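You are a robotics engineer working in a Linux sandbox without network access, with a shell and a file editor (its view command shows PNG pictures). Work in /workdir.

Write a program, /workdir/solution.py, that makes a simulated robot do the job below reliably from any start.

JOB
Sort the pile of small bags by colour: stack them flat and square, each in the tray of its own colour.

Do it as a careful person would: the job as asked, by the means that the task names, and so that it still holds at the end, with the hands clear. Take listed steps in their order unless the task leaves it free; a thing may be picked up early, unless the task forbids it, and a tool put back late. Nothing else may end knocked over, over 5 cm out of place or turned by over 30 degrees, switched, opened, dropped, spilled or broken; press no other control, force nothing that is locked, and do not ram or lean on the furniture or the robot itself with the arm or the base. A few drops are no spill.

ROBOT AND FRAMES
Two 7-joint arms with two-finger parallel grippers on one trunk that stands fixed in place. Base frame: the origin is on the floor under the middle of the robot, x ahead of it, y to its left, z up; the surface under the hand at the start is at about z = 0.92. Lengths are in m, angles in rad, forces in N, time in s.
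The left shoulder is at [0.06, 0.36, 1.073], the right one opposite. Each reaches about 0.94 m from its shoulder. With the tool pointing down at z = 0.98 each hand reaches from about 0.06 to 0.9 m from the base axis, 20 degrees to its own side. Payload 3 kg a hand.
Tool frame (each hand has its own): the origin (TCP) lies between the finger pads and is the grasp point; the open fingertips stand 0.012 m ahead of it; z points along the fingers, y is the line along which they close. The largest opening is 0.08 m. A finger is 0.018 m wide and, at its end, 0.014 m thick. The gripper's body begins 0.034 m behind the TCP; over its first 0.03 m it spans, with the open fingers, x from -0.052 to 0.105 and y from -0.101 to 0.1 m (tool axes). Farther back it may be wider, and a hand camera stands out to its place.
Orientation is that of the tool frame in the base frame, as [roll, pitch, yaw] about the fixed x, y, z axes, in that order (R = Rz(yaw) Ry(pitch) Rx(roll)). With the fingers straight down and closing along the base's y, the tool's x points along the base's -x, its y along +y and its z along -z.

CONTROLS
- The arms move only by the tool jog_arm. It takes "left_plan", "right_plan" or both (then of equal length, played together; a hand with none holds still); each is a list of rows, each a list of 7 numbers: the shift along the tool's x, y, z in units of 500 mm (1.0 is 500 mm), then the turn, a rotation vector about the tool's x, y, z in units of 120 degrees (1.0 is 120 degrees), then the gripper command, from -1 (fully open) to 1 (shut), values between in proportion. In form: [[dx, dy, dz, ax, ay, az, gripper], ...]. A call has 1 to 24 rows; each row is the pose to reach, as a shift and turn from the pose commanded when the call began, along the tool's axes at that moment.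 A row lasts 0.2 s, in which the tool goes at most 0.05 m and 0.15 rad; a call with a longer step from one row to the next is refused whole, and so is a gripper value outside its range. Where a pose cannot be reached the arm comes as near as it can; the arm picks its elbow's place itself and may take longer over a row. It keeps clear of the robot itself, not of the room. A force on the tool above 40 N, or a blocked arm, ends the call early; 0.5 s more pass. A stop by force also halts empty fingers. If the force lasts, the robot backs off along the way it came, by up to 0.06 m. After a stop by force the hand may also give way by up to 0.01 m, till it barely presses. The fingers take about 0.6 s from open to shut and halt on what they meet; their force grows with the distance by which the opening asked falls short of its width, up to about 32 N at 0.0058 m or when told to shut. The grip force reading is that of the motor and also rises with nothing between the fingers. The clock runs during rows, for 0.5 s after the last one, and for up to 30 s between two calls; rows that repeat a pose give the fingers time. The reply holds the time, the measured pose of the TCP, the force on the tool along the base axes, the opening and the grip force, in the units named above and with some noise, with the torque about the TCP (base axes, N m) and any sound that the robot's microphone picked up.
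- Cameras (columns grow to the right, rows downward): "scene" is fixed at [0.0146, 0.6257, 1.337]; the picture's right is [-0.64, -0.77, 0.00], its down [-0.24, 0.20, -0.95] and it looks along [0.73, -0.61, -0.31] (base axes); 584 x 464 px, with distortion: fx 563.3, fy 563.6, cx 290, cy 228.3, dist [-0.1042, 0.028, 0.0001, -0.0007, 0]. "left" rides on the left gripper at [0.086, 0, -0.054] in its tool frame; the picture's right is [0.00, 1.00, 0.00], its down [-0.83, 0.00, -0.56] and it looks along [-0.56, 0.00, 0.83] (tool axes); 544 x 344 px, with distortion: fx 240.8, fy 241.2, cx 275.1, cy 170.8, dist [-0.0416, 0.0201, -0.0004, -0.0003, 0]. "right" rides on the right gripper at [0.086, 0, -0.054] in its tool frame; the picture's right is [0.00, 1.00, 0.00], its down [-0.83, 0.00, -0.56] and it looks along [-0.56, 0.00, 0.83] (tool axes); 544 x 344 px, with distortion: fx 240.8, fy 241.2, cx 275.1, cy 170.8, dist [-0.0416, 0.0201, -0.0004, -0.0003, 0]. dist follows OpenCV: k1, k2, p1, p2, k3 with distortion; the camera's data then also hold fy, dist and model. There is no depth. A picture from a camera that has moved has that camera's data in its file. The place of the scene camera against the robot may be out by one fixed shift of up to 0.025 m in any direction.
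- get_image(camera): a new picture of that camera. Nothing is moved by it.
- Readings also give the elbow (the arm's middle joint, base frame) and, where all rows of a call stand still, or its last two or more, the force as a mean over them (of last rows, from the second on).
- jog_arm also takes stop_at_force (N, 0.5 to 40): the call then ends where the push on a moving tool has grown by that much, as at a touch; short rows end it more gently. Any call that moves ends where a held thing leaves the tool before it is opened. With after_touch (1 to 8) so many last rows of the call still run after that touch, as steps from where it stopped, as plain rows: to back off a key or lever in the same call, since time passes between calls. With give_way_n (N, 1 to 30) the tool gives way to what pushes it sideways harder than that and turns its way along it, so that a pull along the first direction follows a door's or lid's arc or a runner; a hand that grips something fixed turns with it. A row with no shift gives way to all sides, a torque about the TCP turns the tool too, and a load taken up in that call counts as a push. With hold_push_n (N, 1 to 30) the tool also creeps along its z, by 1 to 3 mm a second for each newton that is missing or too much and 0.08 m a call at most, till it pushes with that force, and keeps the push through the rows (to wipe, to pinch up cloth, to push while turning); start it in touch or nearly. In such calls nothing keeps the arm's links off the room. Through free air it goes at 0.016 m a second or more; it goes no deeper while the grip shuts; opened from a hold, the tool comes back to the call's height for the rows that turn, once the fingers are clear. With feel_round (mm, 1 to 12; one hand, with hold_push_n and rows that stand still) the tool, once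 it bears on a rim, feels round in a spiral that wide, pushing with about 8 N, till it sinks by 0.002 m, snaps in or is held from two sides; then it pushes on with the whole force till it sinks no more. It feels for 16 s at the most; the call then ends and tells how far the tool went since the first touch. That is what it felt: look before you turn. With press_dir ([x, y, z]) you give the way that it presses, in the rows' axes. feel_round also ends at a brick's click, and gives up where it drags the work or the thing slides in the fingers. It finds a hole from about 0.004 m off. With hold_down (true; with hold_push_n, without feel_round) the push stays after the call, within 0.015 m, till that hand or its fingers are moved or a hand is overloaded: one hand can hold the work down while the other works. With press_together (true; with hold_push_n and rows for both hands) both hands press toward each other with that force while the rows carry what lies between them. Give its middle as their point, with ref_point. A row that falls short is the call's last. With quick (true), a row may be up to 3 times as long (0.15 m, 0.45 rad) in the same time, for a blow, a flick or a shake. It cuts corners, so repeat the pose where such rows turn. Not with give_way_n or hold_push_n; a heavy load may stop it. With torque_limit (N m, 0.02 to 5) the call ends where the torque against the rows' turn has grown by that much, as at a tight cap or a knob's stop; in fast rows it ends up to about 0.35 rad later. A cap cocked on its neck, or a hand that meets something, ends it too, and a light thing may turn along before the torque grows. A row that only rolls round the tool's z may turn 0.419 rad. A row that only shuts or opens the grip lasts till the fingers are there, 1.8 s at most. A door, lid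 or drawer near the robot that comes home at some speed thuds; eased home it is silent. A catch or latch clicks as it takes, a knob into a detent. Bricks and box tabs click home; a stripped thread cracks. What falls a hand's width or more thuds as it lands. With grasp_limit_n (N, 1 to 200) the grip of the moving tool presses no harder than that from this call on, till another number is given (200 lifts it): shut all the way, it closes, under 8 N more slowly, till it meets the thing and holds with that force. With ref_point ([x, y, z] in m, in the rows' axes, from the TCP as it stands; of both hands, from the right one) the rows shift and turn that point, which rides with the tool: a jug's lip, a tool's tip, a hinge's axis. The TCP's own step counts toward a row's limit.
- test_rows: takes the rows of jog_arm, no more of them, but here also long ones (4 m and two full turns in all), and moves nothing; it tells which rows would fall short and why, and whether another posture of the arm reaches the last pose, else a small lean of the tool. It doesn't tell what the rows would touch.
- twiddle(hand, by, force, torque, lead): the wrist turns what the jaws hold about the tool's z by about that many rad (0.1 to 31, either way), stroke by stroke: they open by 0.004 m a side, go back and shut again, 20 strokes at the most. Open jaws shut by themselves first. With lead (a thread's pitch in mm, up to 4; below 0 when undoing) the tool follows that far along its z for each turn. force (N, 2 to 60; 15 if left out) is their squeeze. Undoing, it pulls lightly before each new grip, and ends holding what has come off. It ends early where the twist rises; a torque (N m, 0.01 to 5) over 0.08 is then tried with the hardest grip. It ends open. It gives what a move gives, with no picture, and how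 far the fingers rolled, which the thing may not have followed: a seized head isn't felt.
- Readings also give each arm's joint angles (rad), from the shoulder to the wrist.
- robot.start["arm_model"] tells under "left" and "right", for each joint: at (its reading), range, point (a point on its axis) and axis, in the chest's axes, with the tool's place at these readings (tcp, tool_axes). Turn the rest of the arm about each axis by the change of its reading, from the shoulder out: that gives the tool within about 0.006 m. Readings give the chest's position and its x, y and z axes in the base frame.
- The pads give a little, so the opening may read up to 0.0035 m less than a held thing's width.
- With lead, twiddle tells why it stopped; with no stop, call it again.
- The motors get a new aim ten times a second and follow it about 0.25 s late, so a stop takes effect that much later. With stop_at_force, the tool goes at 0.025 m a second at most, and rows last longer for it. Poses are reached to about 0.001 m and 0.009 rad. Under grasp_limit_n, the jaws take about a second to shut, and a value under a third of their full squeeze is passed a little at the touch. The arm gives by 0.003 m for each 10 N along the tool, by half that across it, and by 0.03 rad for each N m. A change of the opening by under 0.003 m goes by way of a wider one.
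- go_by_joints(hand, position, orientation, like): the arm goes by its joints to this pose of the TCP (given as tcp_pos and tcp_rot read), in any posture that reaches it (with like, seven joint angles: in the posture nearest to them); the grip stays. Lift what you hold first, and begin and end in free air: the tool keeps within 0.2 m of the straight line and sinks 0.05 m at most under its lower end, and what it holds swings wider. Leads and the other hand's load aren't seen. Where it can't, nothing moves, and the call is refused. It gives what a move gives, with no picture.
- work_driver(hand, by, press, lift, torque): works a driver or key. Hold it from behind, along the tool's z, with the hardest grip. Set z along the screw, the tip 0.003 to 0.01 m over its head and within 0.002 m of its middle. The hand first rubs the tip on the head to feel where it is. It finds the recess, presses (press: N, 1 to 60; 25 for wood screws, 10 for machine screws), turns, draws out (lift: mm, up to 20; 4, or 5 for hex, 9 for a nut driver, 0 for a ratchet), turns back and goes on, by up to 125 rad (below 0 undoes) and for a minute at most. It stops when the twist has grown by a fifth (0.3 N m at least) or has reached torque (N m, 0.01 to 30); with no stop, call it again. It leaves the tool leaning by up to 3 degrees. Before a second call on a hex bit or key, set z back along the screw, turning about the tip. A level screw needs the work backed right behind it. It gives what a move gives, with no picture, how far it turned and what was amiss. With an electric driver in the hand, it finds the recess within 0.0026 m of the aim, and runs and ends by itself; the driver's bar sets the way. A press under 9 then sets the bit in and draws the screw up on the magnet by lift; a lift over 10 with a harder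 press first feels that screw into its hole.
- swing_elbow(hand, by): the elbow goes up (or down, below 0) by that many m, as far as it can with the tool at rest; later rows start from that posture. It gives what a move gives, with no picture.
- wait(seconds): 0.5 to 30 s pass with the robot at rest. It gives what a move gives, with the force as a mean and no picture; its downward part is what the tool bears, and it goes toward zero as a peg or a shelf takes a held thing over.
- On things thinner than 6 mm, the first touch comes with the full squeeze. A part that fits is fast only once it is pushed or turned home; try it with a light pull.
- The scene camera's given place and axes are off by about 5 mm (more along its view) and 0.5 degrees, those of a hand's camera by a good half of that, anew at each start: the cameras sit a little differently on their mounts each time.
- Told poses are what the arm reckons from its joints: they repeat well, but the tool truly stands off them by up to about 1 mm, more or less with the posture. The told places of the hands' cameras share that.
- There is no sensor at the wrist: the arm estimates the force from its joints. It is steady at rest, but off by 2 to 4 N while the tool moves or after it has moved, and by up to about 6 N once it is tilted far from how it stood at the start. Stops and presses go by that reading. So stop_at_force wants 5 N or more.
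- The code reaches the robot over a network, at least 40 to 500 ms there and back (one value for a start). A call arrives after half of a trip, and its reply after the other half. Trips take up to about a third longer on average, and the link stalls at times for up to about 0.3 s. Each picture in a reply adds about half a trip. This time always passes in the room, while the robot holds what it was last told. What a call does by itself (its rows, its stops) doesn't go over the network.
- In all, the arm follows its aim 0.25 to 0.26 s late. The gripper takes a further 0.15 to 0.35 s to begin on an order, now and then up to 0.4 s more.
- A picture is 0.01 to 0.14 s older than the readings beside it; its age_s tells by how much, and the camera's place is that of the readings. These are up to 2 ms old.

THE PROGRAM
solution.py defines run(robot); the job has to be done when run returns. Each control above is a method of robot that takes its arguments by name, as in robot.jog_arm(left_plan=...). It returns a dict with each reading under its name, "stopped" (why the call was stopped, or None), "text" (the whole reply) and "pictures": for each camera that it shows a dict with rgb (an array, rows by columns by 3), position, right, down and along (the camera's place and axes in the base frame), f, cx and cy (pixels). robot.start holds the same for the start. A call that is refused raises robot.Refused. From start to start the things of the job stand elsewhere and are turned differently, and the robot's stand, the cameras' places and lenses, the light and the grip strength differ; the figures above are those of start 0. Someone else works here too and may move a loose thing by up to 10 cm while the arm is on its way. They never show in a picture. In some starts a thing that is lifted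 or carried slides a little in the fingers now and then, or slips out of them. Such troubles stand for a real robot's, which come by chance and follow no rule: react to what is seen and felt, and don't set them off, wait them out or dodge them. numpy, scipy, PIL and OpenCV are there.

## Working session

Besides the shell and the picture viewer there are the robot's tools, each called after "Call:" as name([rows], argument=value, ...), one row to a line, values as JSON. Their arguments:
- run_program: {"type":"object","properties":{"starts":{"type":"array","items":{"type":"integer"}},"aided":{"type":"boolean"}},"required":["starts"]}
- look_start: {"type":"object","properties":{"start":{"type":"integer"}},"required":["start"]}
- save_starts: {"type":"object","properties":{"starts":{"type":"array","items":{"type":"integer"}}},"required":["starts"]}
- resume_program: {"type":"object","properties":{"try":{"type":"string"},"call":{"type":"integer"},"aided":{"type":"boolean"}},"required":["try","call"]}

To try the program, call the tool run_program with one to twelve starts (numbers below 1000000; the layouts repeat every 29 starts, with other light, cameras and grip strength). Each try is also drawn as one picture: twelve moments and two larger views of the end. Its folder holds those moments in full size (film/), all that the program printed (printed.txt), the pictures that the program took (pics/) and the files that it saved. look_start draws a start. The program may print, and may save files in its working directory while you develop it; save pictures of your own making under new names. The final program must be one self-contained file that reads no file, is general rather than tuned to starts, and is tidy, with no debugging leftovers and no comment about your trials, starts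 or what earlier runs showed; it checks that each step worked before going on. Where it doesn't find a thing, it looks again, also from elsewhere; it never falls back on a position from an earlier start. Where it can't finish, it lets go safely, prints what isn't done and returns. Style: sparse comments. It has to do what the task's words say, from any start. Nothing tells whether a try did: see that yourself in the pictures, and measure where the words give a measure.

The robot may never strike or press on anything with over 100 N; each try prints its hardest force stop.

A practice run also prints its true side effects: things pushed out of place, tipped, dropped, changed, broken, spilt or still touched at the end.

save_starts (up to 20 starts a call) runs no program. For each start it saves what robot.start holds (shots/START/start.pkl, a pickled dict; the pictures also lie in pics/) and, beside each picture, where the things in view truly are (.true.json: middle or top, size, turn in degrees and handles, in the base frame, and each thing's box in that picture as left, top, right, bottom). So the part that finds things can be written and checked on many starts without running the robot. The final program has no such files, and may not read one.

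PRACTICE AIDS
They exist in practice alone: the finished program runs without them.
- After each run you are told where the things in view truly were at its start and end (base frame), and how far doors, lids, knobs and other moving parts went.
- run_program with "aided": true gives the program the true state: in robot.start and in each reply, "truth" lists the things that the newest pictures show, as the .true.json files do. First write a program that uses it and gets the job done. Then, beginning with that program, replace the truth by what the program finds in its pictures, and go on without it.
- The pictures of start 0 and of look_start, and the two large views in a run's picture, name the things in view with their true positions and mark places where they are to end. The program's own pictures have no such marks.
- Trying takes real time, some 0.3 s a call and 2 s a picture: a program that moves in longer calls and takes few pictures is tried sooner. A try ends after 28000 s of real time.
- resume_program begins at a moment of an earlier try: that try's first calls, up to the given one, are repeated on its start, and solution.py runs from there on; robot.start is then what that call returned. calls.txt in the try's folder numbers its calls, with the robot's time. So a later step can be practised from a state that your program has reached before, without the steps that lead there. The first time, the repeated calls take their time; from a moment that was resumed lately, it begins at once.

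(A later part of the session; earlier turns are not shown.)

View /workdir/v/sc0.png

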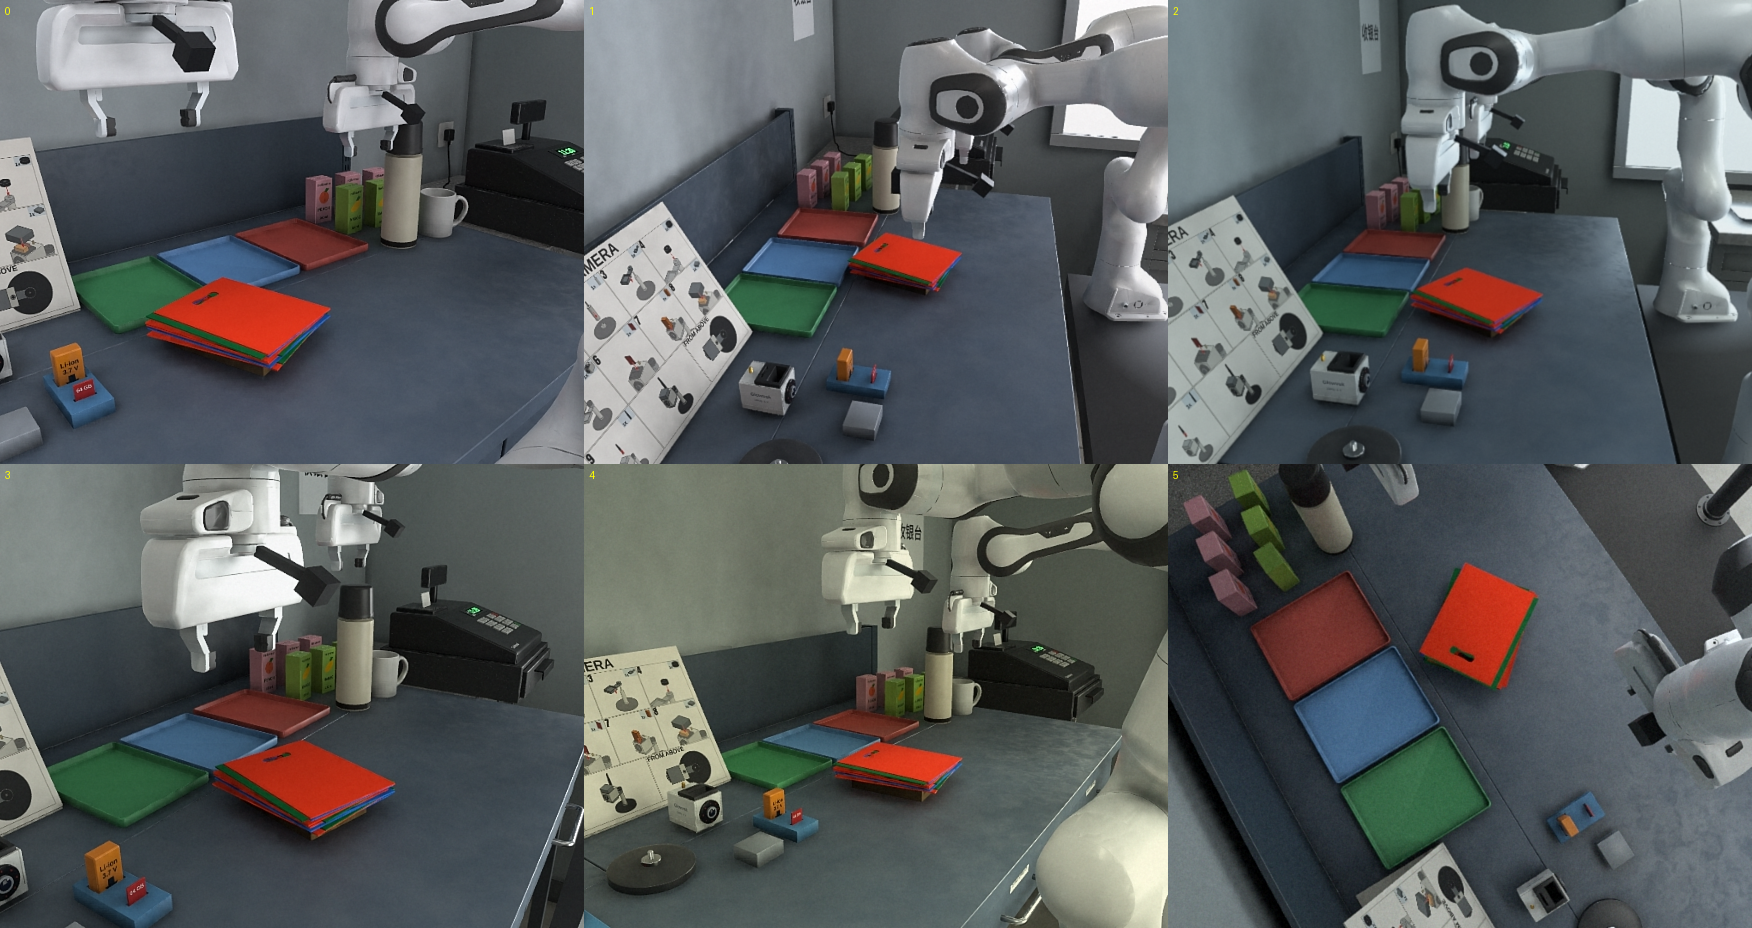

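View /workdir/v/sc1.png

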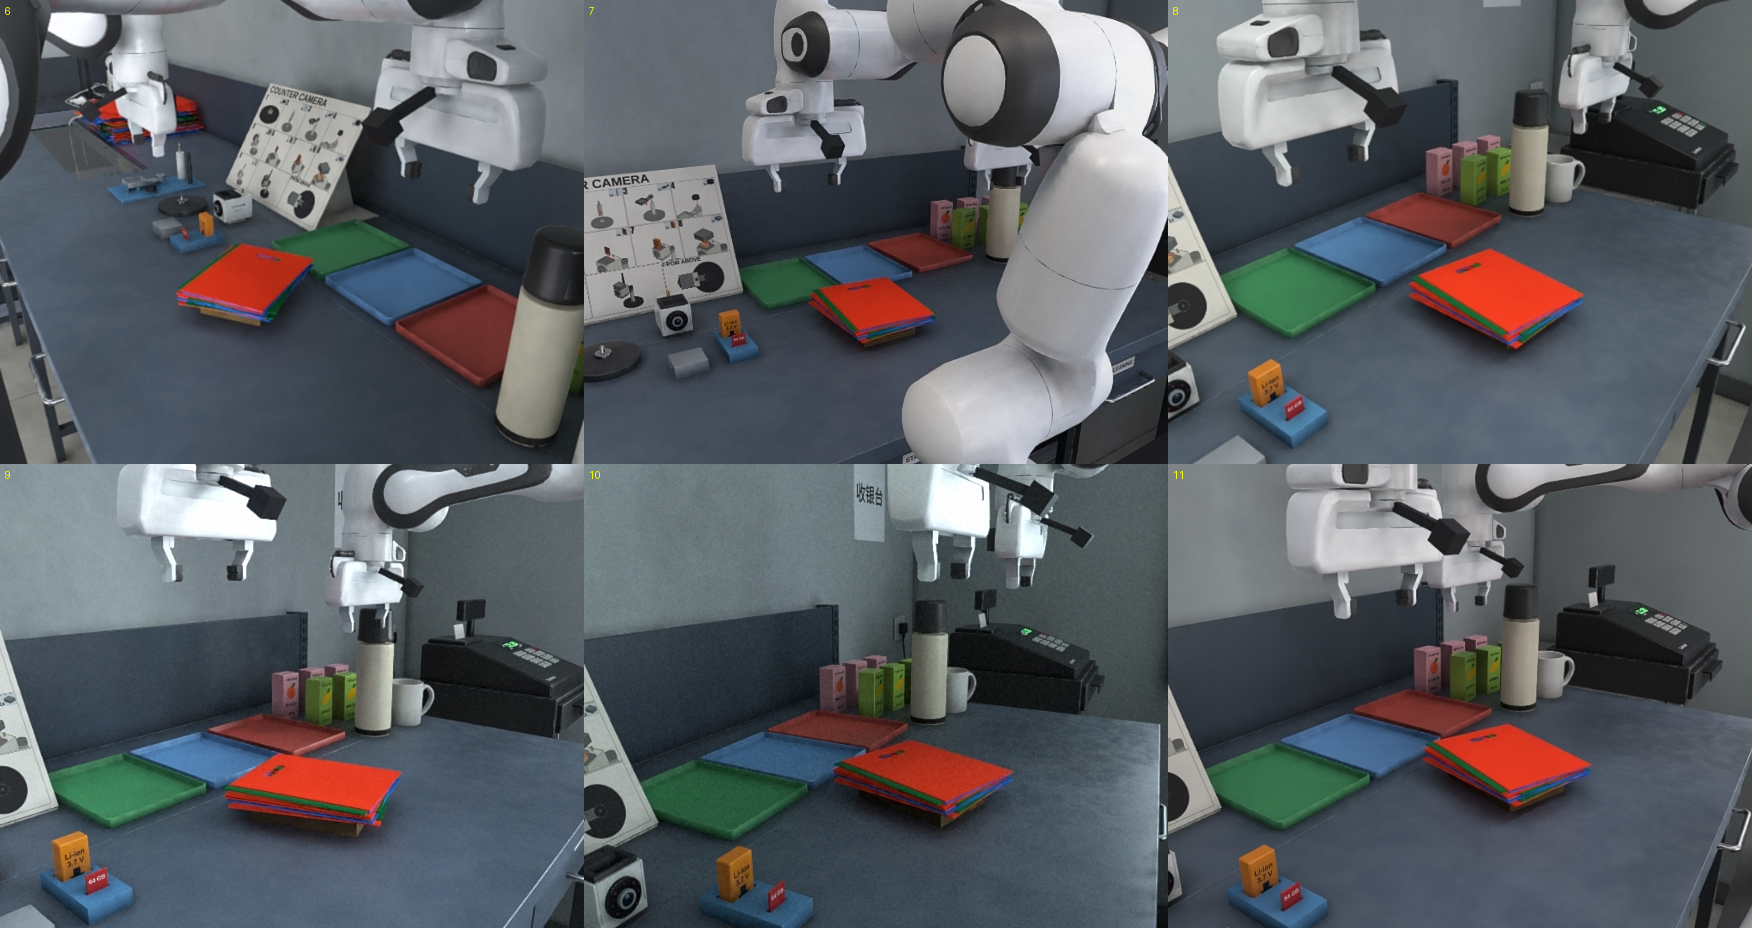

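```bash
cd /workdir; cat > summ.py <<'E'
import json,pickle,numpy as np
for s in range(29):
    T={}
    for c in ['scene','left','right']:
        for t in json.load(open(f'shots/{s}/pics/000_{c}.true.json'))['things']:
            T[(t['name'],tuple(t.get('centre',t.get('top',[]))))]=t
    T=list(T.values())
    bags=sorted([t for t in T if 'bag' in t['name']],key=lambda t:t['centre'][2])
    d=pickle.load(open(f'shots/{s}/start.pkl','rb'))
    def yaw(b):
        o=np.array(b['own_corners']); v=o[2]-o[1]; return np.degrees(np.arctan2(v[1],v[0]))
    def sz(b):
        o=np.array(b['own_corners']); return np.round([np.linalg.norm(o[2]-o[1]),np.linalg.norm(o[0]-o[1])],3)
    print(s,len(bags),''.join(b['name'].split()[1][0] for b in bags),np.mean([b['centre'] for b in bags],0).round(3),bags[0]['centre'][2],'yaw %.0f..%.0f'%(min(map(yaw,bags)),max(map(yaw,bags))),sz(bags[-1]),[(t['name'][0],t['centre'][:2],t['yaw']) for t in T if 'tray' in t['name']], set(t['name'] for t in T if 'tray' not in t['name'] and 'bag' not in t['name']))
    print('      L',d['left_tcp_pos'],'R',d['right_tcp_pos'],'cam',d['pictures']['scene']['position'])
E
python3 summ.py
```

```text
0 11 brgbbrgrbgr [0.585 0.226 0.961] 0.951 yaw 16..25 [0.201 0.151] [('b', [0.827, 0.076], -90.0), ('r', [0.827, -0.111], -90.0), ('g', [0.827, 0.263], -90.0)] {'vacuum flask', 'flask cup'}
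      L [0.5113, 0.3687, 1.2593] R [0.6533, -0.1212, 1.1541] cam [0.0146 0.6257 1.337 ]
1 11 brgbbrgrbgr [ 0.588 -0.076  0.961] 0.951 yaw -19..-10 [0.2  0.15] [('b', [0.827, -0.074], -90.0), ('r', [0.822, -0.272], -89.0), ('g', [0.827, 0.113], -90.0)] {'red memory card', 'flask cup'}
      L [0.508, 0.183, 1.187] R [0.4755, -0.2824, 1.1577] cam [0.3907 1.0075 1.5752]
2 11 brgbbrgrbgr [0.566 0.124 0.961] 0.951 yaw -32..-23 [0.2  0.15] [('b', [0.827, -0.024], -90.0), ('r', [0.827, -0.211], -90.0), ('g', [0.827, 0.163], -90.0)] {'orange battery', 'flask cup'}
      L [0.6007, 0.2767, 1.2072] R [0.6073, -0.185, 1.1967] cam [0.4181 1.134  1.4519]
3 11 brgbbrgrbgr [0.508 0.109 0.961] 0.951 yaw -18..-9 [0.2   0.151] [('b', [0.777, 0.026], -90.0), ('r', [0.782, -0.173], -91.0), ('g', [0.777, 0.213], -90.0)] {'vacuum flask', 'flask cup'}
      L [0.4567, 0.2997, 1.1935] R [0.6367, -0.2695, 1.2338] cam [0.1186 0.7054 1.316 ]
4 11 brgbbrgrbgr [0.548 0.036 0.961] 0.951 yaw 2..12 [0.2   0.149] [('b', [0.827, -0.074], -90.0), ('r', [0.827, -0.261], -90.0), ('g', [0.827, 0.113], -90.0)] {'vacuum flask', 'flask cup'}
      L [0.4864, 0.2016, 1.2588] R [0.5337, -0.2554, 1.1699] cam [-0.0193  0.9119  1.3447]
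5 10 rgbbrgrbgr [0.559 0.006 0.962] 0.953 yaw 32..41 [0.199 0.15 ] [('b', [0.827, 0.026], -90.0), ('r', [0.827, -0.161], -90.0), ('g', [0.827, 0.213], -90.0)] {'vacuum flask', 'red memory card', 'flask cup'}
      L [0.4762, 0.2949, 1.2547] R [0.599, -0.2296, 1.234] cam [0.7353 0.235  1.9316]
6 11 brgbbrgrbgr [0.576 0.098 0.961] 0.951 yaw 31..40 [0.2  0.15] [('b', [0.827, -0.024], -90.0), ('r', [0.827, -0.211], -90.0), ('g', [0.827, 0.163], -90.0)] {'vacuum flask', 'flask cup'}
      L [0.47, 0.2632, 1.1775] R [0.6038, -0.2798, 1.2373] cam [ 0.1711 -0.6748  1.4106]
7 11 brgbbrgrbgr [0.558 0.249 0.961] 0.951 yaw -6..3 [0.2  0.15] [('b', [0.827, 0.126], -90.0), ('r', [0.841, -0.07], -88.0), ('g', [0.827, 0.313], -90.0)] {'vacuum flask', 'flask cup'}
      L [0.5104, 0.3864, 1.2277] R [0.5451, -0.0762, 1.1681] cam [-0.3338  0.7537  1.4175]
8 11 brgbbrgrbgr [0.528 0.066 0.961] 0.951 yaw -14..-5 [0.201 0.15 ] [('b', [0.827, 0.026], -90.0), ('r', [0.827, -0.161], -90.0), ('g', [0.827, 0.213], -90.0)] {'orange battery', 'flask cup'}
      L [0.5692, 0.3223, 1.2164] R [0.501, -0.193, 1.1767] cam [0.1344 0.6783 1.3887]
9 11 brgbbrgrbgr [0.548 0.077 0.961] 0.951 yaw 15..24 [0.2   0.149] [('b', [0.827, 0.026], -90.0), ('r', [0.833, -0.169], -89.0), ('g', [0.827, 0.213], -90.0)] {'vacuum flask', 'flask cup'}
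      L [0.5685, 0.2402, 1.2591] R [0.6363, -0.1907, 1.1662] cam [0.0932 0.6713 1.2534]
10 11 brgbbrgrbgr [ 0.561 -0.034  0.961] 0.951 yaw -20..-11 [0.2  0.15] [('b', [0.827, -0.074], -90.0), ('r', [0.827, -0.261], -90.0), ('g', [0.827, 0.113], -90.0)] {'vacuum flask', 'flask cup'}
      L [0.4691, 0.1235, 1.2537] R [0.4697, -0.2338, 1.2345] cam [0.2522 0.6774 1.2612]
11 11 brgbbrgrbgr [0.501 0.004 0.961] 0.951 yaw -24..-15 [0.2  0.15] [('b', [0.777, 0.026], -90.0), ('r', [0.788, -0.169], -92.0), ('g', [0.777, 0.213], -90.0)] {'vacuum flask', 'flask cup'}
      L [0.5113, 0.2582, 1.2316] R [0.6695, -0.1555, 1.1673] cam [0.1129 0.7102 1.3126]
12 11 brgbbrgrbgr [0.507 0.103 0.961] 0.951 yaw 9..18 [0.201 0.15 ] [('b', [0.777, 0.026], -90.0), ('r', [0.777, -0.161], -90.0), ('g', [0.777, 0.213], -90.0)] {'vacuum flask', 'flask cup'}
      L [0.5693, 0.2929, 1.2522] R [0.5107, -0.1964, 1.1829] cam [ 0.1104 -0.6733  1.2423]
13 11 brgbbrgrbgr [0.553 0.154 0.961] 0.951 yaw -17..-8 [0.201 0.15 ] [('b', [0.827, 0.076], -90.0), ('r', [0.827, -0.111], -90.0), ('g', [0.827, 0.263], -90.0)] {'vacuum flask', 'flask cup'}
      L [0.5332, 0.3017, 1.1587] R [0.6447, -0.1222, 1.1594] cam [0.4964 0.9142 1.2241]
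14 11 brgbbrgrbgr [0.579 0.28  0.961] 0.951 yaw -16..-6 [0.199 0.149] [('b', [0.827, 0.126], -90.0), ('r', [0.838, -0.068], -90.0), ('g', [0.827, 0.313], -90.0)] {'vacuum flask', 'flask cup'}
      L [0.5497, 0.3383, 1.2422] R [0.5868, -0.0842, 1.1876] cam [0.178  0.816  1.2941]
15 11 brgbbrgrbgr [0.506 0.076 0.961] 0.951 yaw 6..15 [0.2  0.15] [('b', [0.777, 0.026], -90.0), ('r', [0.77, -0.169], -90.0), ('g', [0.777, 0.213], -90.0)] {'orange battery', 'flask cup'}
      L [0.6047, 0.3283, 1.1768] R [0.4959, -0.1869, 1.2147] cam [-0.0801  1.0076  1.3934]
16 11 brgbbrgrbgr [0.528 0.136 0.961] 0.951 yaw -26..-17 [0.201 0.15 ] [('b', [0.827, 0.126], -90.0), ('r', [0.827, -0.061], -90.0), ('g', [0.827, 0.313], -90.0)] {'red memory card', 'flask cup'}
      L [0.5474, 0.3458, 1.1885] R [0.4816, -0.0614, 1.2058] cam [-0.0076  0.67    1.2322]
17 10 brgbbgrbgr [0.564 0.027 0.961] 0.951 yaw -12..-3 [0.2   0.151] [('b', [0.827, -0.024], -90.0), ('r', [0.841, -0.219], -89.0), ('g', [0.827, 0.163], -90.0)] {'vacuum flask', 'red memory card', 'flask cup'}
      L [0.5363, 0.2303, 1.2028] R [0.6072, -0.2645, 1.1741] cam [-0.1361 -0.9199  1.3797]
18 11 brgbbrgrbgr [0.549 0.224 0.961] 0.951 yaw -23..-14 [0.2  0.15] [('b', [0.827, 0.126], -90.0), ('r', [0.828, -0.074], -91.0), ('g', [0.827, 0.313], -90.0)] {'orange battery', 'flask cup'}
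      L [0.5442, 0.371, 1.2123] R [0.4825, -0.0507, 1.2231] cam [0.5181 0.9632 1.2264]
19 11 brgbbrgrbgr [0.549 0.082 0.961] 0.951 yaw -17..-7 [0.2  0.15] [('b', [0.827, 0.026], -90.0), ('r', [0.827, -0.161], -90.0), ('g', [0.827, 0.213], -90.0)] {'vacuum flask', 'flask cup'}
      L [0.4747, 0.2396, 1.2291] R [0.5434, -0.2204, 1.1579] cam [0.0938 0.6643 1.2833]
20 11 brgbbrgrbgr [0.533 0.062 0.961] 0.951 yaw -6..3 [0.2  0.15] [('b', [0.827, 0.026], -90.0), ('r', [0.827, -0.161], -90.0), ('g', [0.827, 0.213], -90.0)] {'vacuum flask', 'flask cup'}
      L [0.4995, 0.254, 1.1924] R [0.5828, -0.155, 1.1696] cam [0.2611 1.1148 1.4706]
21 11 brgbbrgrbgr [0.528 0.07  0.961] 0.951 yaw 3..12 [0.2  0.15] [('b', [0.777, 0.026], -90.0), ('r', [0.782, -0.169], -90.0), ('g', [0.777, 0.213], -90.0)] {'orange battery', 'red memory card'}
      L [0.5349, 0.2996, 1.1594] R [0.5443, -0.1276, 1.2394] cam [0.8265 1.1499 1.4911]
22 10 rgbbrgrbgr [0.486 0.037 0.962] 0.953 yaw 2..11 [0.2  0.15] [('b', [0.777, 0.026], -90.0), ('r', [0.777, -0.161], -90.0), ('g', [0.777, 0.213], -90.0)] {'vacuum flask', 'orange battery', 'flask cup'}
      L [0.6403, 0.2682, 1.2218] R [0.5809, -0.1778, 1.2572] cam [-0.0298  1.0309  1.3674]
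23 11 brgbbrgrbgr [0.555 0.173 0.961] 0.951 yaw 31..40 [0.2   0.149] [('b', [0.827, 0.126], -90.0), ('r', [0.827, -0.061], -90.0), ('g', [0.827, 0.313], -90.0)] {'vacuum flask', 'flask cup'}
      L [0.4477, 0.2684, 1.1819] R [0.567, -0.1316, 1.2355] cam [0.4644 0.9487 1.2694]
24 11 brgbbrgrbgr [0.491 0.115 0.961] 0.951 yaw -15..-6 [0.2  0.15] [('b', [0.777, 0.026], -90.0), ('r', [0.777, -0.161], -90.0), ('g', [0.777, 0.213], -90.0)] {'vacuum flask', 'flask cup'}
      L [0.5787, 0.3695, 1.2449] R [0.5011, -0.1784, 1.2213] cam [0.0224 1.1271 1.3355]
25 11 brgbbrgrbgr [0.544 0.02  0.961] 0.951 yaw 31..40 [0.2   0.149] [('b', [0.827, 0.026], -90.0), ('r', [0.826, -0.171], -91.0), ('g', [0.827, 0.213], -90.0)] {'vacuum flask', 'flask cup'}
      L [0.6063, 0.3014, 1.2529] R [0.5994, -0.2466, 1.1607] cam [0.5615 0.0188 1.9625]
26 11 brgbbrgrbgr [0.497 0.008 0.961] 0.951 yaw 31..40 [0.2  0.15] [('b', [0.777, 0.026], -90.0), ('r', [0.777, -0.161], -90.0), ('g', [0.777, 0.213], -90.0)] {'orange battery', 'flask cup'}
      L [0.6009, 0.3022, 1.1827] R [0.6142, -0.1714, 1.236] cam [0.1809 1.0604 1.5805]
27 11 brgbbrgrbgr [0.521 0.121 0.961] 0.951 yaw -36..-27 [0.2  0.15] [('b', [0.777, 0.026], -90.0), ('r', [0.777, -0.161], -90.0), ('g', [0.777, 0.213], -90.0)] {'orange battery', 'flask cup'}
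      L [0.6013, 0.348, 1.1629] R [0.5947, -0.2043, 1.2108] cam [0.3109 0.8314 1.3755]
28 10 rgbbrgrbgr [0.506 0.049 0.962] 0.953 yaw -5..4 [0.2  0.15] [('b', [0.777, 0.026], -90.0), ('r', [0.777, -0.161], -90.0), ('g', [0.777, 0.213], -90.0)] {'vacuum flask', 'red memory card', 'flask cup'}
      L [0.4608, 0.2797, 1.2042] R [0.6147, -0.193, 1.2463] cam [0.2617 1.1531 1.3976]
```

```bash
cd /workdir; python3 -c "
from PIL import Image, ImageDraw
import pickle,json,numpy as np
W=Image.new('RGB',(1600,1200))
for i,(s,c) in enumerate([(9,'scene'),(12,'scene'),(13,'scene'),(25,'scene'),(18,'scene'),(3,'left')]):
    d=pickle.load(open(f'shots/{s}/start.pkl','rb'))
    B=np.array([t['box'] for t in json.load(open(f'shots/{s}/pics/000_{c}.true.json'))['things'] if 'bag' in t['name'] and 'box' in t])
    x0,y0=B[:,:2].min(0);x1,y1=B[:,2:].max(0)
    cx,cy=(x0+x1)/2,(y0+y1)/2+5; w=max(x1-x0+20,2*(y1-y0+20))
    im=Image.fromarray(d['pictures'][c]['rgb']).crop((cx-w/2,cy-w/4,cx+w/2,cy+w/4)).resize((800,400),Image.BICUBIC)
    W.paste(im,(800*(i%2),400*(i//2)))
W.save('v/z.png')
"; python3 - <<'E'
import json,numpy as np
for s in [0,1,7,20]:
    T=json.load(open(f'/workdir/shots/{s}/pics/000_scene.true.json'))['things']
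    bags=sorted([t for t in T if 'bag' in t['name']],key=lambda t:t['centre'][2])
    C=np.array([np.mean(b['own_corners'],0) for b in bags]); 
    def yaw(b):
        o=np.array(b['own_corners']); v=o[2]-o[1]+o[3]-o[0]; return np.arctan2(v[1],v[0])
    Y=np.array([yaw(b) for b in bags]); y=Y.mean(); R=np.array([[np.cos(y),np.sin(y)],[-np.sin(y),np.cos(y)]])
    print(s)
    for b,c,yy in zip(bags,C,Y): print('  ',b['name'],(R@(c-C.mean(0))[:2]*1000).round(1),round(np.degrees(yy-y),1))
E
```

```text
0
   small blue bag [ 0.6 -4.1] 1.0
   small red bag [-2.3  8.4] 4.2
   small green bag [-2.8 -3.7] 4.5
   small blue bag [-0.5  6.1] 0.2
   small blue bag [-1.6 -6.3] -3.7
   small red bag [1.8 5.3] 0.2
   small green bag [ 0.8 -7.1] 4.8
   small red bag [0.8 7.5] -0.3
   small blue bag [ 1.  -5.1] -2.8
   small green bag [3.5 4.7] -3.7
   small red bag [-1.3 -5.6] -4.2
1
   small blue bag [ 0.4 -4.2] 0.9
   small red bag [-2.5  8.3] 4.3
   small green bag [-3. -4.] 4.4
   small blue bag [-0.4  6. ] 0.0
   small blue bag [-1.3 -6.4] -3.7
   small red bag [1.9 5.2] 0.2
   small green bag [ 0.6 -7. ] 4.8
   small red bag [0.8 7.5] -0.1
   small blue bag [ 1.4 -4.9] -2.7
   small green bag [3.5 5.1] -3.7
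   small red bag [-1.3 -5.6] -4.2
7
   small blue bag [ 0.4 -4.1] 1.0
   small red bag [-2.5  8.4] 4.2
   small green bag [-2.6 -4.1] 4.5
   small blue bag [-0.4  5.7] 0.0
   small blue bag [-1.5 -6.4] -3.7
   small red bag [1.6 5.5] 0.2
   small green bag [ 0.7 -6.8] 4.9
   small red bag [1.1 7.5] -0.4
   small blue bag [ 1.2 -5. ] -2.7
   small green bag [3.1 5. ] -3.9
   small red bag [-1.1 -5.6] -4.1
20
   small blue bag [ 0.4 -4.2] 0.8
   small red bag [-2.4  8.2] 4.2
   small green bag [-2.6 -3.8] 4.5
   small blue bag [-0.8  5.8] 0.2
   small blue bag [-1.3 -6.5] -3.6
   small red bag [1.7 5.3] -0.1
   small green bag [ 0.7 -7. ] 4.7
   small red bag [0.6 7.5] -0.2
   small blue bag [ 1.2 -5.2] -2.6
   small green bag [3.4 5.4] -3.8
   small red bag [-1.  -5.5] -4.2
```

View /workdir/v/z.png

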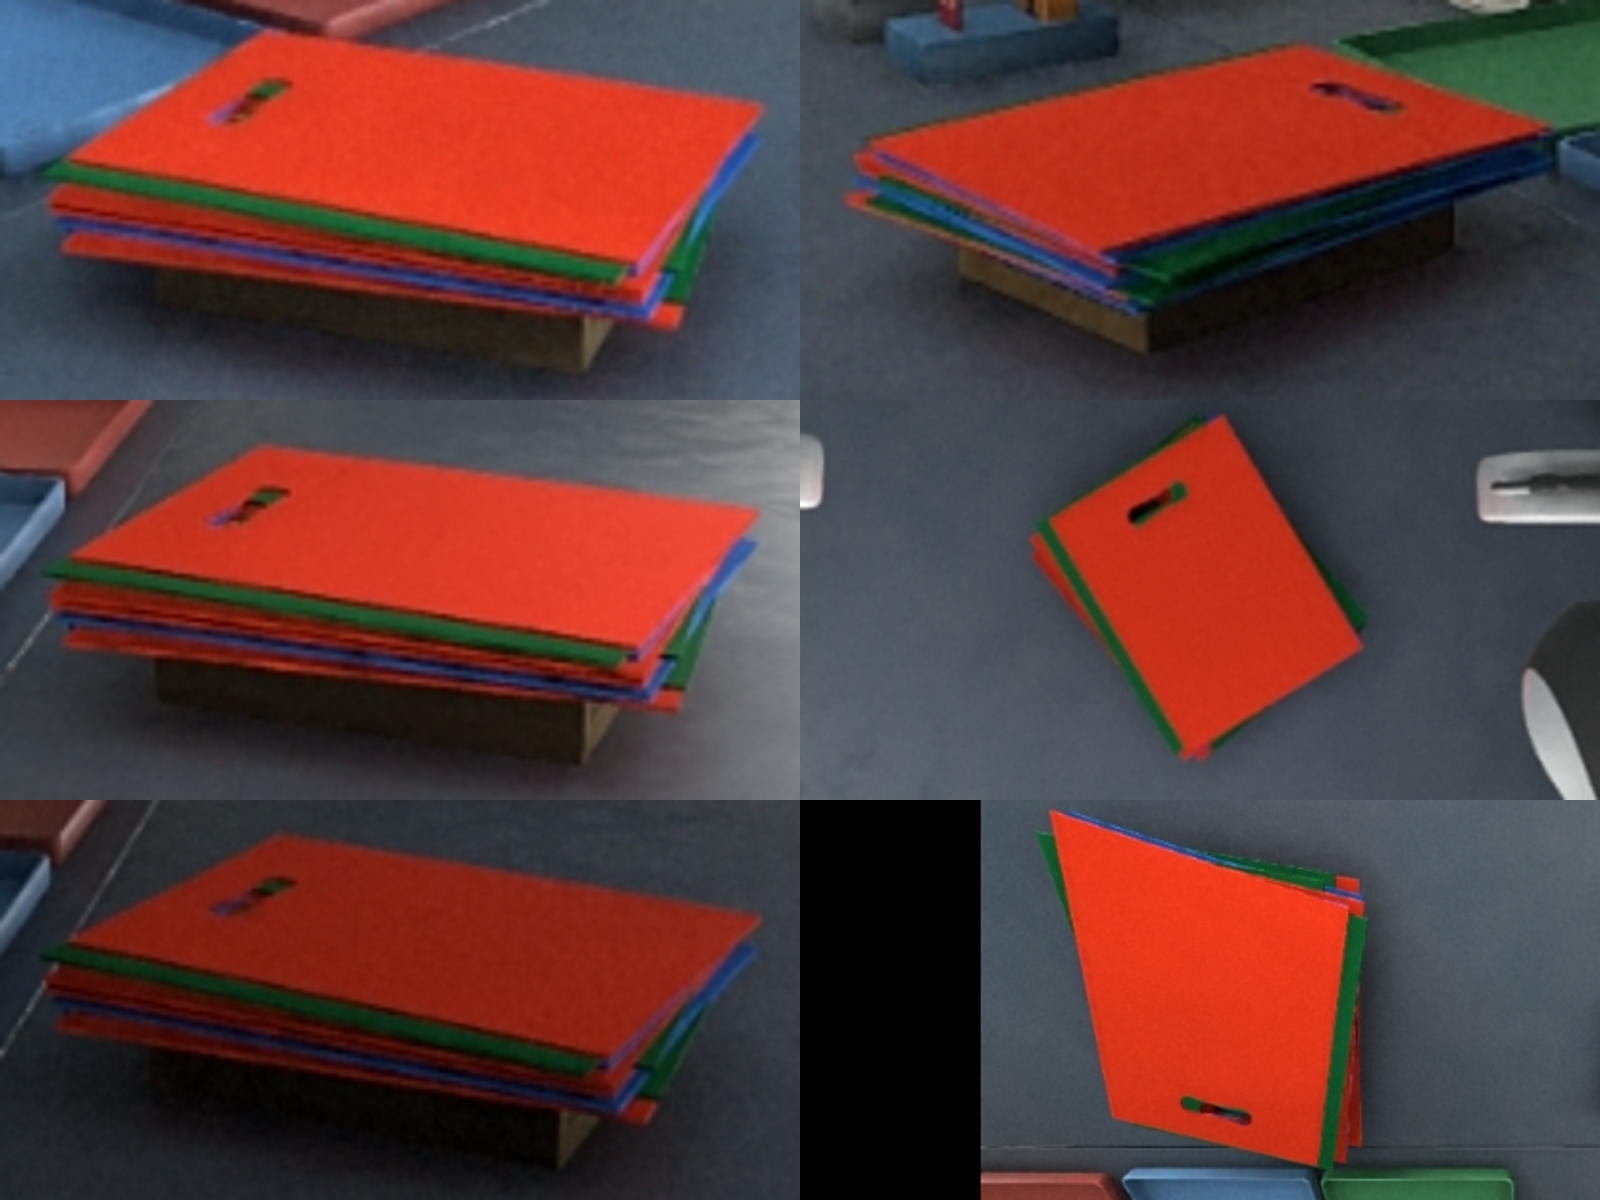

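```bash
cd /workdir; cat > lib.py <<'E'
import numpy as np, json
from scipy.spatial.transform import Rotation as Rot
from PIL import Image

def down(yaw=0.0, pitch=0.0):
    return Rot.from_euler('z', yaw).as_matrix() @ Rot.from_euler('y', pitch).as_matrix() @ np.diag([-1.0, 1.0, -1.0])

def gcmd(gap):
    return float(np.clip(1 - 2 * gap / 0.08, -1, 1))

class Arm:
    def __init__(s, robot, side, st):
        s.robot, s.side, s.st = robot, side, st
        s.grip = gcmd(s.r('finger_gap'))
        s.sync()
    def r(s, k):
        return s.st['last'][s.side + '_' + k]
    def sync(s):
        s.p, s.R = s.pos(), s.rot()
    def pos(s): return np.array(s.r('tcp_pos'))
    def rot(s): return Rot.from_euler('xyz', s.r('tcp_rot')).as_matrix()
    def row(s, p, R, g):
        return [float(v) for v in np.r_[s.R.T @ (p - s.p) / 0.5, Rot.from_matrix(s.R.T @ R).as_rotvec() / np.radians(120), g]]
    def play(s, poses, **kw):
        rep = s.robot.jog_arm(**{s.side + '_plan': [s.row(*q) for q in poses]}, **kw)
        s.st['last'] = rep
        s.grip = poses[-1][2]
        if rep['stopped'] or 'hold_push_n' in kw or 'give_way_n' in kw:
            s.sync()
        else:
            s.p, s.R = np.array(poses[-1][0]), poses[-1][1]
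        return rep
    def path(s, way, step=0.04, turn=0.12):
        out = []
        p0, R0, g0 = s.p, s.R, s.grip
        for w in way:
            p, R, g = w[:3]
            p = np.array(p0 if p is None else p, float); R = R0 if R is None else R; g = g0 if g is None else g
            rv = Rot.from_matrix(R0.T @ R).as_rotvec()
            n = max(1, int(np.ceil(max(np.linalg.norm(p - p0) / step, np.linalg.norm(rv) / turn))), w[3] if len(w) > 3 else 1)
            for i in range(1, n + 1):
                t = i / n
                out.append((p0 + t * (p - p0), R0 @ Rot.from_rotvec(t * rv).as_matrix(), g0 + t * (g - g0)))
            p0, R0, g0 = p, R, g
        return out
    def go(s, way, step=0.04, turn=0.12, **kw):
        poses = s.path(way, step, turn)
        for i in range(0, len(poses), 24):
            rep = s.play(poses[i:i + 24], **kw)
            if rep['stopped']: break
        return rep
    def to(s, p=None, R=None, g=None, n=1, **kw):
        return s.go([(p, R, g, n)], **kw)
    def show(s, tag=''):
        rep = s.st['last']
        print(tag, 't', rep['time'], 'p', s.r('tcp_pos'), 'F', s.r('contact_force'), 'gap', s.r('finger_gap'), 'gf', s.r('finger_force'), 'stop', rep['stopped'], list(rep.get('pictures', {})))

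def things(rep):
    t = rep.get('truth')
    if t is None: return []
    if isinstance(t, dict):
        t = t.get('things', t)
    return t

def bags(rep):
    return sorted([t for t in things(rep) if 'bag' in t['name']], key=lambda t: t['centre'][2])

def bagpose(b):
    o = np.array(b['own_corners']); v = o[2] - o[1] + o[3] - o[0]
    return o.mean(0), np.arctan2(v[1], v[0])

def showbags(rep, n=3):
    for b in bags(rep)[-n:]:
        print('     ', b['name'][6:], b['centre'], 'top', b['top_z'], 'open', b['lies_open'], b['own_corners'])
E
cat > e1.py <<'E'
def run(robot):
    st = {'last': robot.start}
    L = Arm(robot, 'left', st)
    print(type(robot.start['truth']), str(robot.start['truth'])[:300])
    top = bags(robot.start)[-1]
    c, yaw = bagpose(top)
    R = down(yaw)
    L.to([c[0], c[1], 1.01], R, gcmd(0.04)); L.show('above')
    print(st['last']['text'])
    L.to([c[0], c[1], c[2] + 0.016], step=0.01); L.show('near')
    L.to(n=8, hold_push_n=4); L.show('press')
    print(st['last']['text'])
    showbags(robot.get_image(camera='scene'))
    L.to(g=1, n=8, hold_push_n=4); L.show('pinch')
    print(st['last']['text'])
    showbags(robot.get_image(camera='scene'))
    robot.get_image(camera='left')
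    L.to(L.p + [0, 0, 0.03], step=0.01); L.show('lift')
    showbags(robot.get_image(camera='scene'))
    L.to(L.p + [0, 0, 0.1], step=0.02); L.show('lift')
    showbags(robot.get_image(camera='scene'))
    robot.get_image(camera='left')
E
cat lib.py e1.py > solution.py
```

```text
(no output)
```

Call:
run_program(starts=[9], aided=true)

```text
start 9: the program ran to its end; ended at 14 s after 12 calls; force stops 0; side effects: none; picture: runs/004_start9/film.png
truly, at the start (base frame, m): small blue bag middle [0.55, 0.073, 0.951], its own corners [[0.421, 0.105, 0.95], [0.474, -0.035, 0.95], [0.661, 0.035, 0.95], [0.609, 0.175, 0.95]], 100% lying open; small blue bag middle [0.546, 0.082, 0.957], its own corners [[0.418, 0.116, 0.957], [0.468, -0.025, 0.956], [0.656, 0.042, 0.956], [0.606, 0.183, 0.956]], 100% lying open; small blue bag middle [0.549, 0.07, 0.959], its own corners [[0.424, 0.112, 0.959], [0.464, -0.032, 0.958], [0.657, 0.022, 0.958], [0.616, 0.167, 0.958]], 100% lying open; small blue bag middle [0.551, 0.072, 0.967], its own corners [[0.425, 0.112, 0.967], [0.468, -0.031, 0.966], [0.659, 0.026, 0.966], [0.616, 0.17, 0.966]], 100% lying open; small red bag middle [0.543, 0.085, 0.953], its own corners [[0.413, 0.109, 0.952], [0.473, -0.028, 0.952], [0.656, 0.052, 0.952], [0.596, 0.19, 0.952]], 100% lying open; small red bag middle [0.548, 0.082, 0.961], its own corners [[0.42, 0.117, 0.961], [0.47, -0.025, 0.96], [0.659, 0.042, 0.96], [0.609, 0.183, 0.96]], 100% lying open; small red bag middle [0.547, 0.084, 0.965], its own corners [[0.419, 0.119, 0.964], [0.468, -0.023, 0.965], [0.657, 0.043, 0.964], [0.607, 0.185, 0.964]], 100% lying open; small red bag middle [0.549, 0.071, 0.971], its own corners [[0.424, 0.114, 0.971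], [0.463, -0.03, 0.971], [0.656, 0.022, 0.97], [0.617, 0.167, 0.97]], 100% lying open; small green bag middle [0.547, 0.073, 0.955], its own corners [[0.416, 0.097, 0.954], [0.477, -0.04, 0.954], [0.66, 0.041, 0.954], [0.599, 0.178, 0.954]], 100% lying open; small green bag middle [0.551, 0.071, 0.963], its own corners [[0.42, 0.095, 0.963], [0.482, -0.042, 0.962], [0.664, 0.04, 0.962], [0.603, 0.177, 0.962]], 100% lying open; small green bag middle [0.55, 0.082, 0.969], its own corners [[0.424, 0.125, 0.969], [0.465, -0.019, 0.969], [0.657, 0.035, 0.968], [0.617, 0.179, 0.968]], 100% lying open; blue tray middle [0.827, 0.026, 0.928], turned -90.0 degrees; red tray middle [0.833, -0.169, 0.928], turned -89.0 degrees; green tray middle [0.827, 0.213, 0.928], turned -90.0 degrees; flask cup middle [0.7, -0.33, 1.152], turned -70.0 degrees; vacuum flask middle [0.7, -0.33, 1.046], turned -70.0 degrees
truly, at the end (base frame, m): small blue bag middle [0.55, 0.073, 0.951], its own corners [[0.421, 0.105, 0.95], [0.474, -0.035, 0.95], [0.661, 0.035, 0.95], [0.609, 0.175, 0.95]], 100% lying open; small blue bag middle [0.546, 0.082, 0.957], its own corners [[0.418, 0.116, 0.957], [0.468, -0.025, 0.956], [0.656, 0.042, 0.956], [0.606, 0.183, 0.956]], 100% lying open; small blue bag middle [0.549, 0.07, 0.959], its own corners [[0.424, 0.112, 0.959], [0.464, -0.032, 0.958], [0.657, 0.022, 0.958], [0.616, 0.167, 0.958]], 100% lying open; small blue bag middle [0.551, 0.072, 0.967], its own corners [[0.425, 0.113, 0.967], [0.468, -0.031, 0.966], [0.659, 0.026, 0.966], [0.616, 0.17, 0.966]], 100% lying open; small red bag middle [0.543, 0.085, 0.953], its own corners [[0.413, 0.109, 0.952], [0.473, -0.028, 0.952], [0.656, 0.052, 0.952], [0.596, 0.19, 0.952]], 100% lying open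; small red bag middle [0.548, 0.082, 0.961], its own corners [[0.42, 0.117, 0.961], [0.47, -0.025, 0.961], [0.659, 0.042, 0.96], [0.609, 0.183, 0.96]], 100% lying open; small red bag middle [0.547, 0.084, 0.965], its own corners [[0.419, 0.119, 0.964], [0.468, -0.023, 0.965], [0.657, 0.043, 0.964], [0.607, 0.185, 0.964]], 100% lying open; small red bag middle [0.549, 0.071, 0.971], its own corners [[0.425, 0.116, 0.971], [0.462, -0.029, 0.971], [0.656, 0.021, 0.97], [0.618, 0.166, 0.97]], 100% lying open; small green bag middle [0.547, 0.073, 0.955], its own corners [[0.416, 0.097, 0.954], [0.477, -0.04, 0.954], [0.66, 0.041, 0.954], [0.599, 0.178, 0.954]], 100% lying open; small green bag middle [0.551, 0.071, 0.963], its own corners [[0.42, 0.095, 0.963], [0.482, -0.042, 0.962], [0.664, 0.04, 0.962], [0.603, 0.177, 0.962]], 100% lying open; small green bag middle [0.55, 0.082, 0.969], its own corners [[0.424, 0.125, 0.969], [0.465, -0.019, 0.969], [0.657, 0.034, 0.968], [0.617, 0.179, 0.968]], 100% lying open; blue tray middle [0.827, 0.026, 0.928], turned -90.0 degrees; red tray middle [0.833, -0.169, 0.928], turned -89.0 degrees; green tray middle [0.827, 0.213, 0.928], turned -90.0 degrees; flask cup middle [0.7, -0.33, 1.152], turned -70.0 degrees; flat brown box middle [0.54, 0.074, 0.935], turned -71.0 degrees
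 0.022, 0.971], [0.617, 0.167, 0.971]]
pinch t 10.2 p [0.5407, 0.0685, 0.979] F [-0.8, -2.2, 4.7] gap 0.0 gf 19.5 stop None []
time: 10.2
left_tcp_pos: [0.5407, 0.0685, 0.979]
left_tcp_rot: [-3.14, 0.002, -2.874]
left_contact_force: [-0.8, -2.2, 4.7]
left_mean force: [0.16, -2.37, 3.56]
left_torque: [0.26, -0.13, 0.02]
left_finger_gap: 0.0
left_finger_force: 19.5
left_joint angles: [0.267, 0.155, 0.284, 2.129, -0.058, 0.86, 0.853]
left_elbow: [0.1771, 0.3039, 1.373]
right_tcp_pos: [0.6362, -0.1907, 1.1662]
right_tcp_rot: [-3.14, -0.002, -3.142]
right_contact_force: [0.3, 1.3, 1.2]
right_mean force: [0.27, 1.54, 1.37]
right_torque: [-0.09, -0.07, -0.13]
right_finger_gap: 0.08
right_finger_force: 0.1
right_joint angles: [0.208, 0.122, 0.084, 1.67, -0.01, 1.353, 0.293]
right_elbow: [0.176, -0.329, 1.3769]
left joints allow a turn about the tool's z of: [4.538, -1.222]
chest position: [-0.0003, 0.0002, 1.0729]
chest axes: [[1.0, 0.0, 0.0001], [0.0, 1.0, 0.0], [-0.0001, 0.0, 1.0]]
      blue bag [0.551, 0.072, 0.966] top 0.968 open 1.0 [[0.425, 0.112, 0.968], [0.468, -0.031, 0.968], [0.659, 0.026, 0.968], [0.616, 0.17, 0.967]]
      green bag [0.55, 0.082, 0.968] top 0.97 open 1.0 [[0.425, 0.125, 0.97], [0.466, -0.02, 0.97], [0.657, 0.034, 0.97], [0.617, 0.178, 0.969]]
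      red bag [0.55, 0.07, 0.97] top 0.972 open 1.0 [[0.427, 0.116, 0.972], [0.463, -0.029, 0.972], [0.656, 0.021, 0.972], [0.616, 0.165, 0.971]]
lift t 11.6 p [0.5399, 0.0686, 1.0069] F [0.4, -1.2, -3.6] gap 0.0 gf 19.2 stop None []
      blue bag [0.551, 0.072, 0.967] top 0.967 open 1.0 [[0.425, 0.113, 0.967], [0.468, -0.031, 0.966], [0.659, 0.026, 0.966], [0.616, 0.17, 0.966]]
      green bag [0.55, 0.082, 0.969] top 0.969 open 1.0 [[0.424, 0.125, 0.969], [0.465, -0.019, 0.969], [0.657, 0.034, 0.968], [0.617, 0.179, 0.968]]
      red bag [0.549, 0.071, 0.971] top 0.971 open 1.0 [[0.425, 0.116, 0.971], [0.462, -0.029, 0.971], [0.656, 0.021, 0.97], [0.618, 0.166, 0.97]]
lift t 13.5 p [0.5399, 0.0682, 1.1074] F [-0.1, -0.7, -1.0] gap 0.0 gf 19.0 stop None []
      blue bag [0.551, 0.072, 0.967] top 0.967 open 1.0 [[0.425, 0.113, 0.967], [0.468, -0.031, 0.966], [0.659, 0.026, 0.966], [0.616, 0.17, 0.966]]
      green bag [0.55, 0.082, 0.969] top 0.969 open 1.0 [[0.424, 0.125, 0.969], [0.465, -0.019, 0.969], [0.657, 0.034, 0.968], [0.617, 0.179, 0.968]]
      red bag [0.549, 0.071, 0.971] top 0.971 open 1.0 [[0.425, 0.116, 0.971], [0.462, -0.029, 0.971], [0.656, 0.021, 0.97], [0.618, 0.166, 0.97]]
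```

```bash
cd /workdir/runs/004_start9; ls . pics film; cat calls.txt; grep -v '^right\|^chest\|^left_joint\|elbow' printed.txt | cut -c1-200 | head -40
```

```text
.:
calls.txt
film
film.png
pics
printed.txt
solution.py

film:
00_0s.png
01_6s.png
02_6s.png
03_6s.png
04_6s.png
05_10s.png
06_10s.png
07_12s.png
08_12s.png
09_14s.png
10_14s.png
11_14s.png

pics:
000_left.json
000_left.png
000_right.json
000_right.png
000_scene.json
000_scene.png
005_scene.json
005_scene.png
007_scene.json
007_scene.png
008_left.json
008_left.png
010_scene.json
010_scene.png
012_scene.json
012_scene.png
013_left.json
013_left.png
1 2.2 s jog_arm
2 3.3 s jog_arm
3 5.5 s jog_arm
4 5.6 s get_image
5 10.2 s jog_arm
6 10.3 s get_image
7 10.4 s get_image
8 11.6 s jog_arm
9 11.7 s get_image
10 13.5 s jog_arm
11 13.5 s get_image
12 13.7 s get_image
<class 'list'> [{'name': 'small blue bag', 'centre': [0.55, 0.073, 0.951], 'corners': [[0.661, 0.035, 0.95], [0.609, 0.175, 0.95], [0.421, 0.105, 0.95], [0.474, -0.035, 0.95]], 'top_z': 0.951, 'own_co
above t 2.2 p [0.5394, 0.0678, 1.0101] F [-0.2, -1.1, -0.5] gap 0.04 gf 0.0 stop None []
time: 2.2
left_tcp_pos: [0.5394, 0.0678, 1.0101]
left_tcp_rot: [-3.141, -0.001, -2.878]
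left_contact_force: [-0.2, -1.1, -0.5]
left_torque: [0.33, -0.09, 0.13]
left_finger_gap: 0.04
left_finger_force: 0.0
left joints allow a turn about the tool's z of: [4.538, -1.222]
near t 3.3 p [0.5403, 0.0685, 0.9871] F [-0.8, 0.6, -0.5] gap 0.04 gf 0.2 stop None []
press t 5.5 p [0.5403, 0.0685, 0.9811] F [0.4, -1.2, 3.4] gap 0.0399 gf 0.0 stop None []
time: 5.5
left_tcp_pos: [0.5403, 0.0685, 0.9811]
left_tcp_rot: [-3.14, 0.0, -2.88]
left_contact_force: [0.4, -1.2, 3.4]
left_mean force: [0.35, -0.82, 2.26]
left_torque: [0.32, -0.1, -0.01]
left_finger_gap: 0.0399
left_finger_force: 0.0
left joints allow a turn about the tool's z of: [4.538, -1.222]
      blue bag [0.551, 0.072, 0.966] top 0.967 open 1.0 [[0.425, 0.112, 0.967], [0.468, -0.031, 0.967], [0.659, 0.026, 0.967], [0.616, 0.17, 0.967]]
      green bag [0.55, 0.082, 0.968] top 0.97 open 1.0 [[0.425, 0.125, 0.97], [0.465, -0.019, 0.969], [0.657, 0.034, 0.969], [0.617, 0.179, 0.969]]
      red bag [0.549, 0.071, 0.97] top 0.972 open 1.0 [[0.424, 0.114, 0.972], [0.463, -0.03, 0.971], [0.656, 0.022, 0.971], [0.617, 0.167, 0.971]]
pinch t 10.2 p [0.5407, 0.0685, 0.979] F [-0.8, -2.2, 4.7] gap 0.0 gf 19.5 stop None []
time: 10.2
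left_tcp_pos: [0.5407, 0.0685, 0.979]
left_tcp_rot: [-3.14, 0.002, -2.874]
left_contact_force: [-0.8, -2.2, 4.7]
left_mean force: [0.16, -2.37, 3.56]
left_torque: [0.26, -0.13, 0.02]
left_finger_gap: 0.0
left_finger_force: 19.5
left joints allow a turn about the tool's z of: [4.538, -1.222]
      blue bag [0.551, 0.072, 0.966] top 0.968 open 1.0 [[0.425, 0.112, 0.968], [0.468, -0.031, 0.968], [0.659, 0.026, 0.968], [0.616, 0.17, 0.967]]
      green bag [0.55, 0.082, 0.968] top 0.97 open 1.0 [[0.425, 0.125, 0.97], [0.466, -0.02, 0.97], [0.657, 0.034, 0.97], [0.617, 0.178, 0.969]]
      red bag [0.55, 0.07, 0.97] top 0.972 open 1.0 [[0.427, 0.116, 0.972], [0.463, -0.029, 0.972], [0.656, 0.021, 0.972], [0.616, 0.165, 0.971]]
lift t 11.6 p [0.5399, 0.0686, 1.0069] F [0.4, -1.2, -3.6] gap 0.0 gf 19.2 stop None []
      blue bag [0.551, 0.072, 0.967] top 0.967 open 1.0 [[0.425, 0.113, 0.967], [0.468, -0.031, 0.966], [0.659, 0.026, 0.966], [0.616, 0.17, 0.966]]
      green bag [0.55, 0.082, 0.969] top 0.969 open 1.0 [[0.424, 0.125, 0.969], [0.465, -0.019, 0.969], [0.657, 0.034, 0.968], [0.617, 0.179, 0.968]]
```

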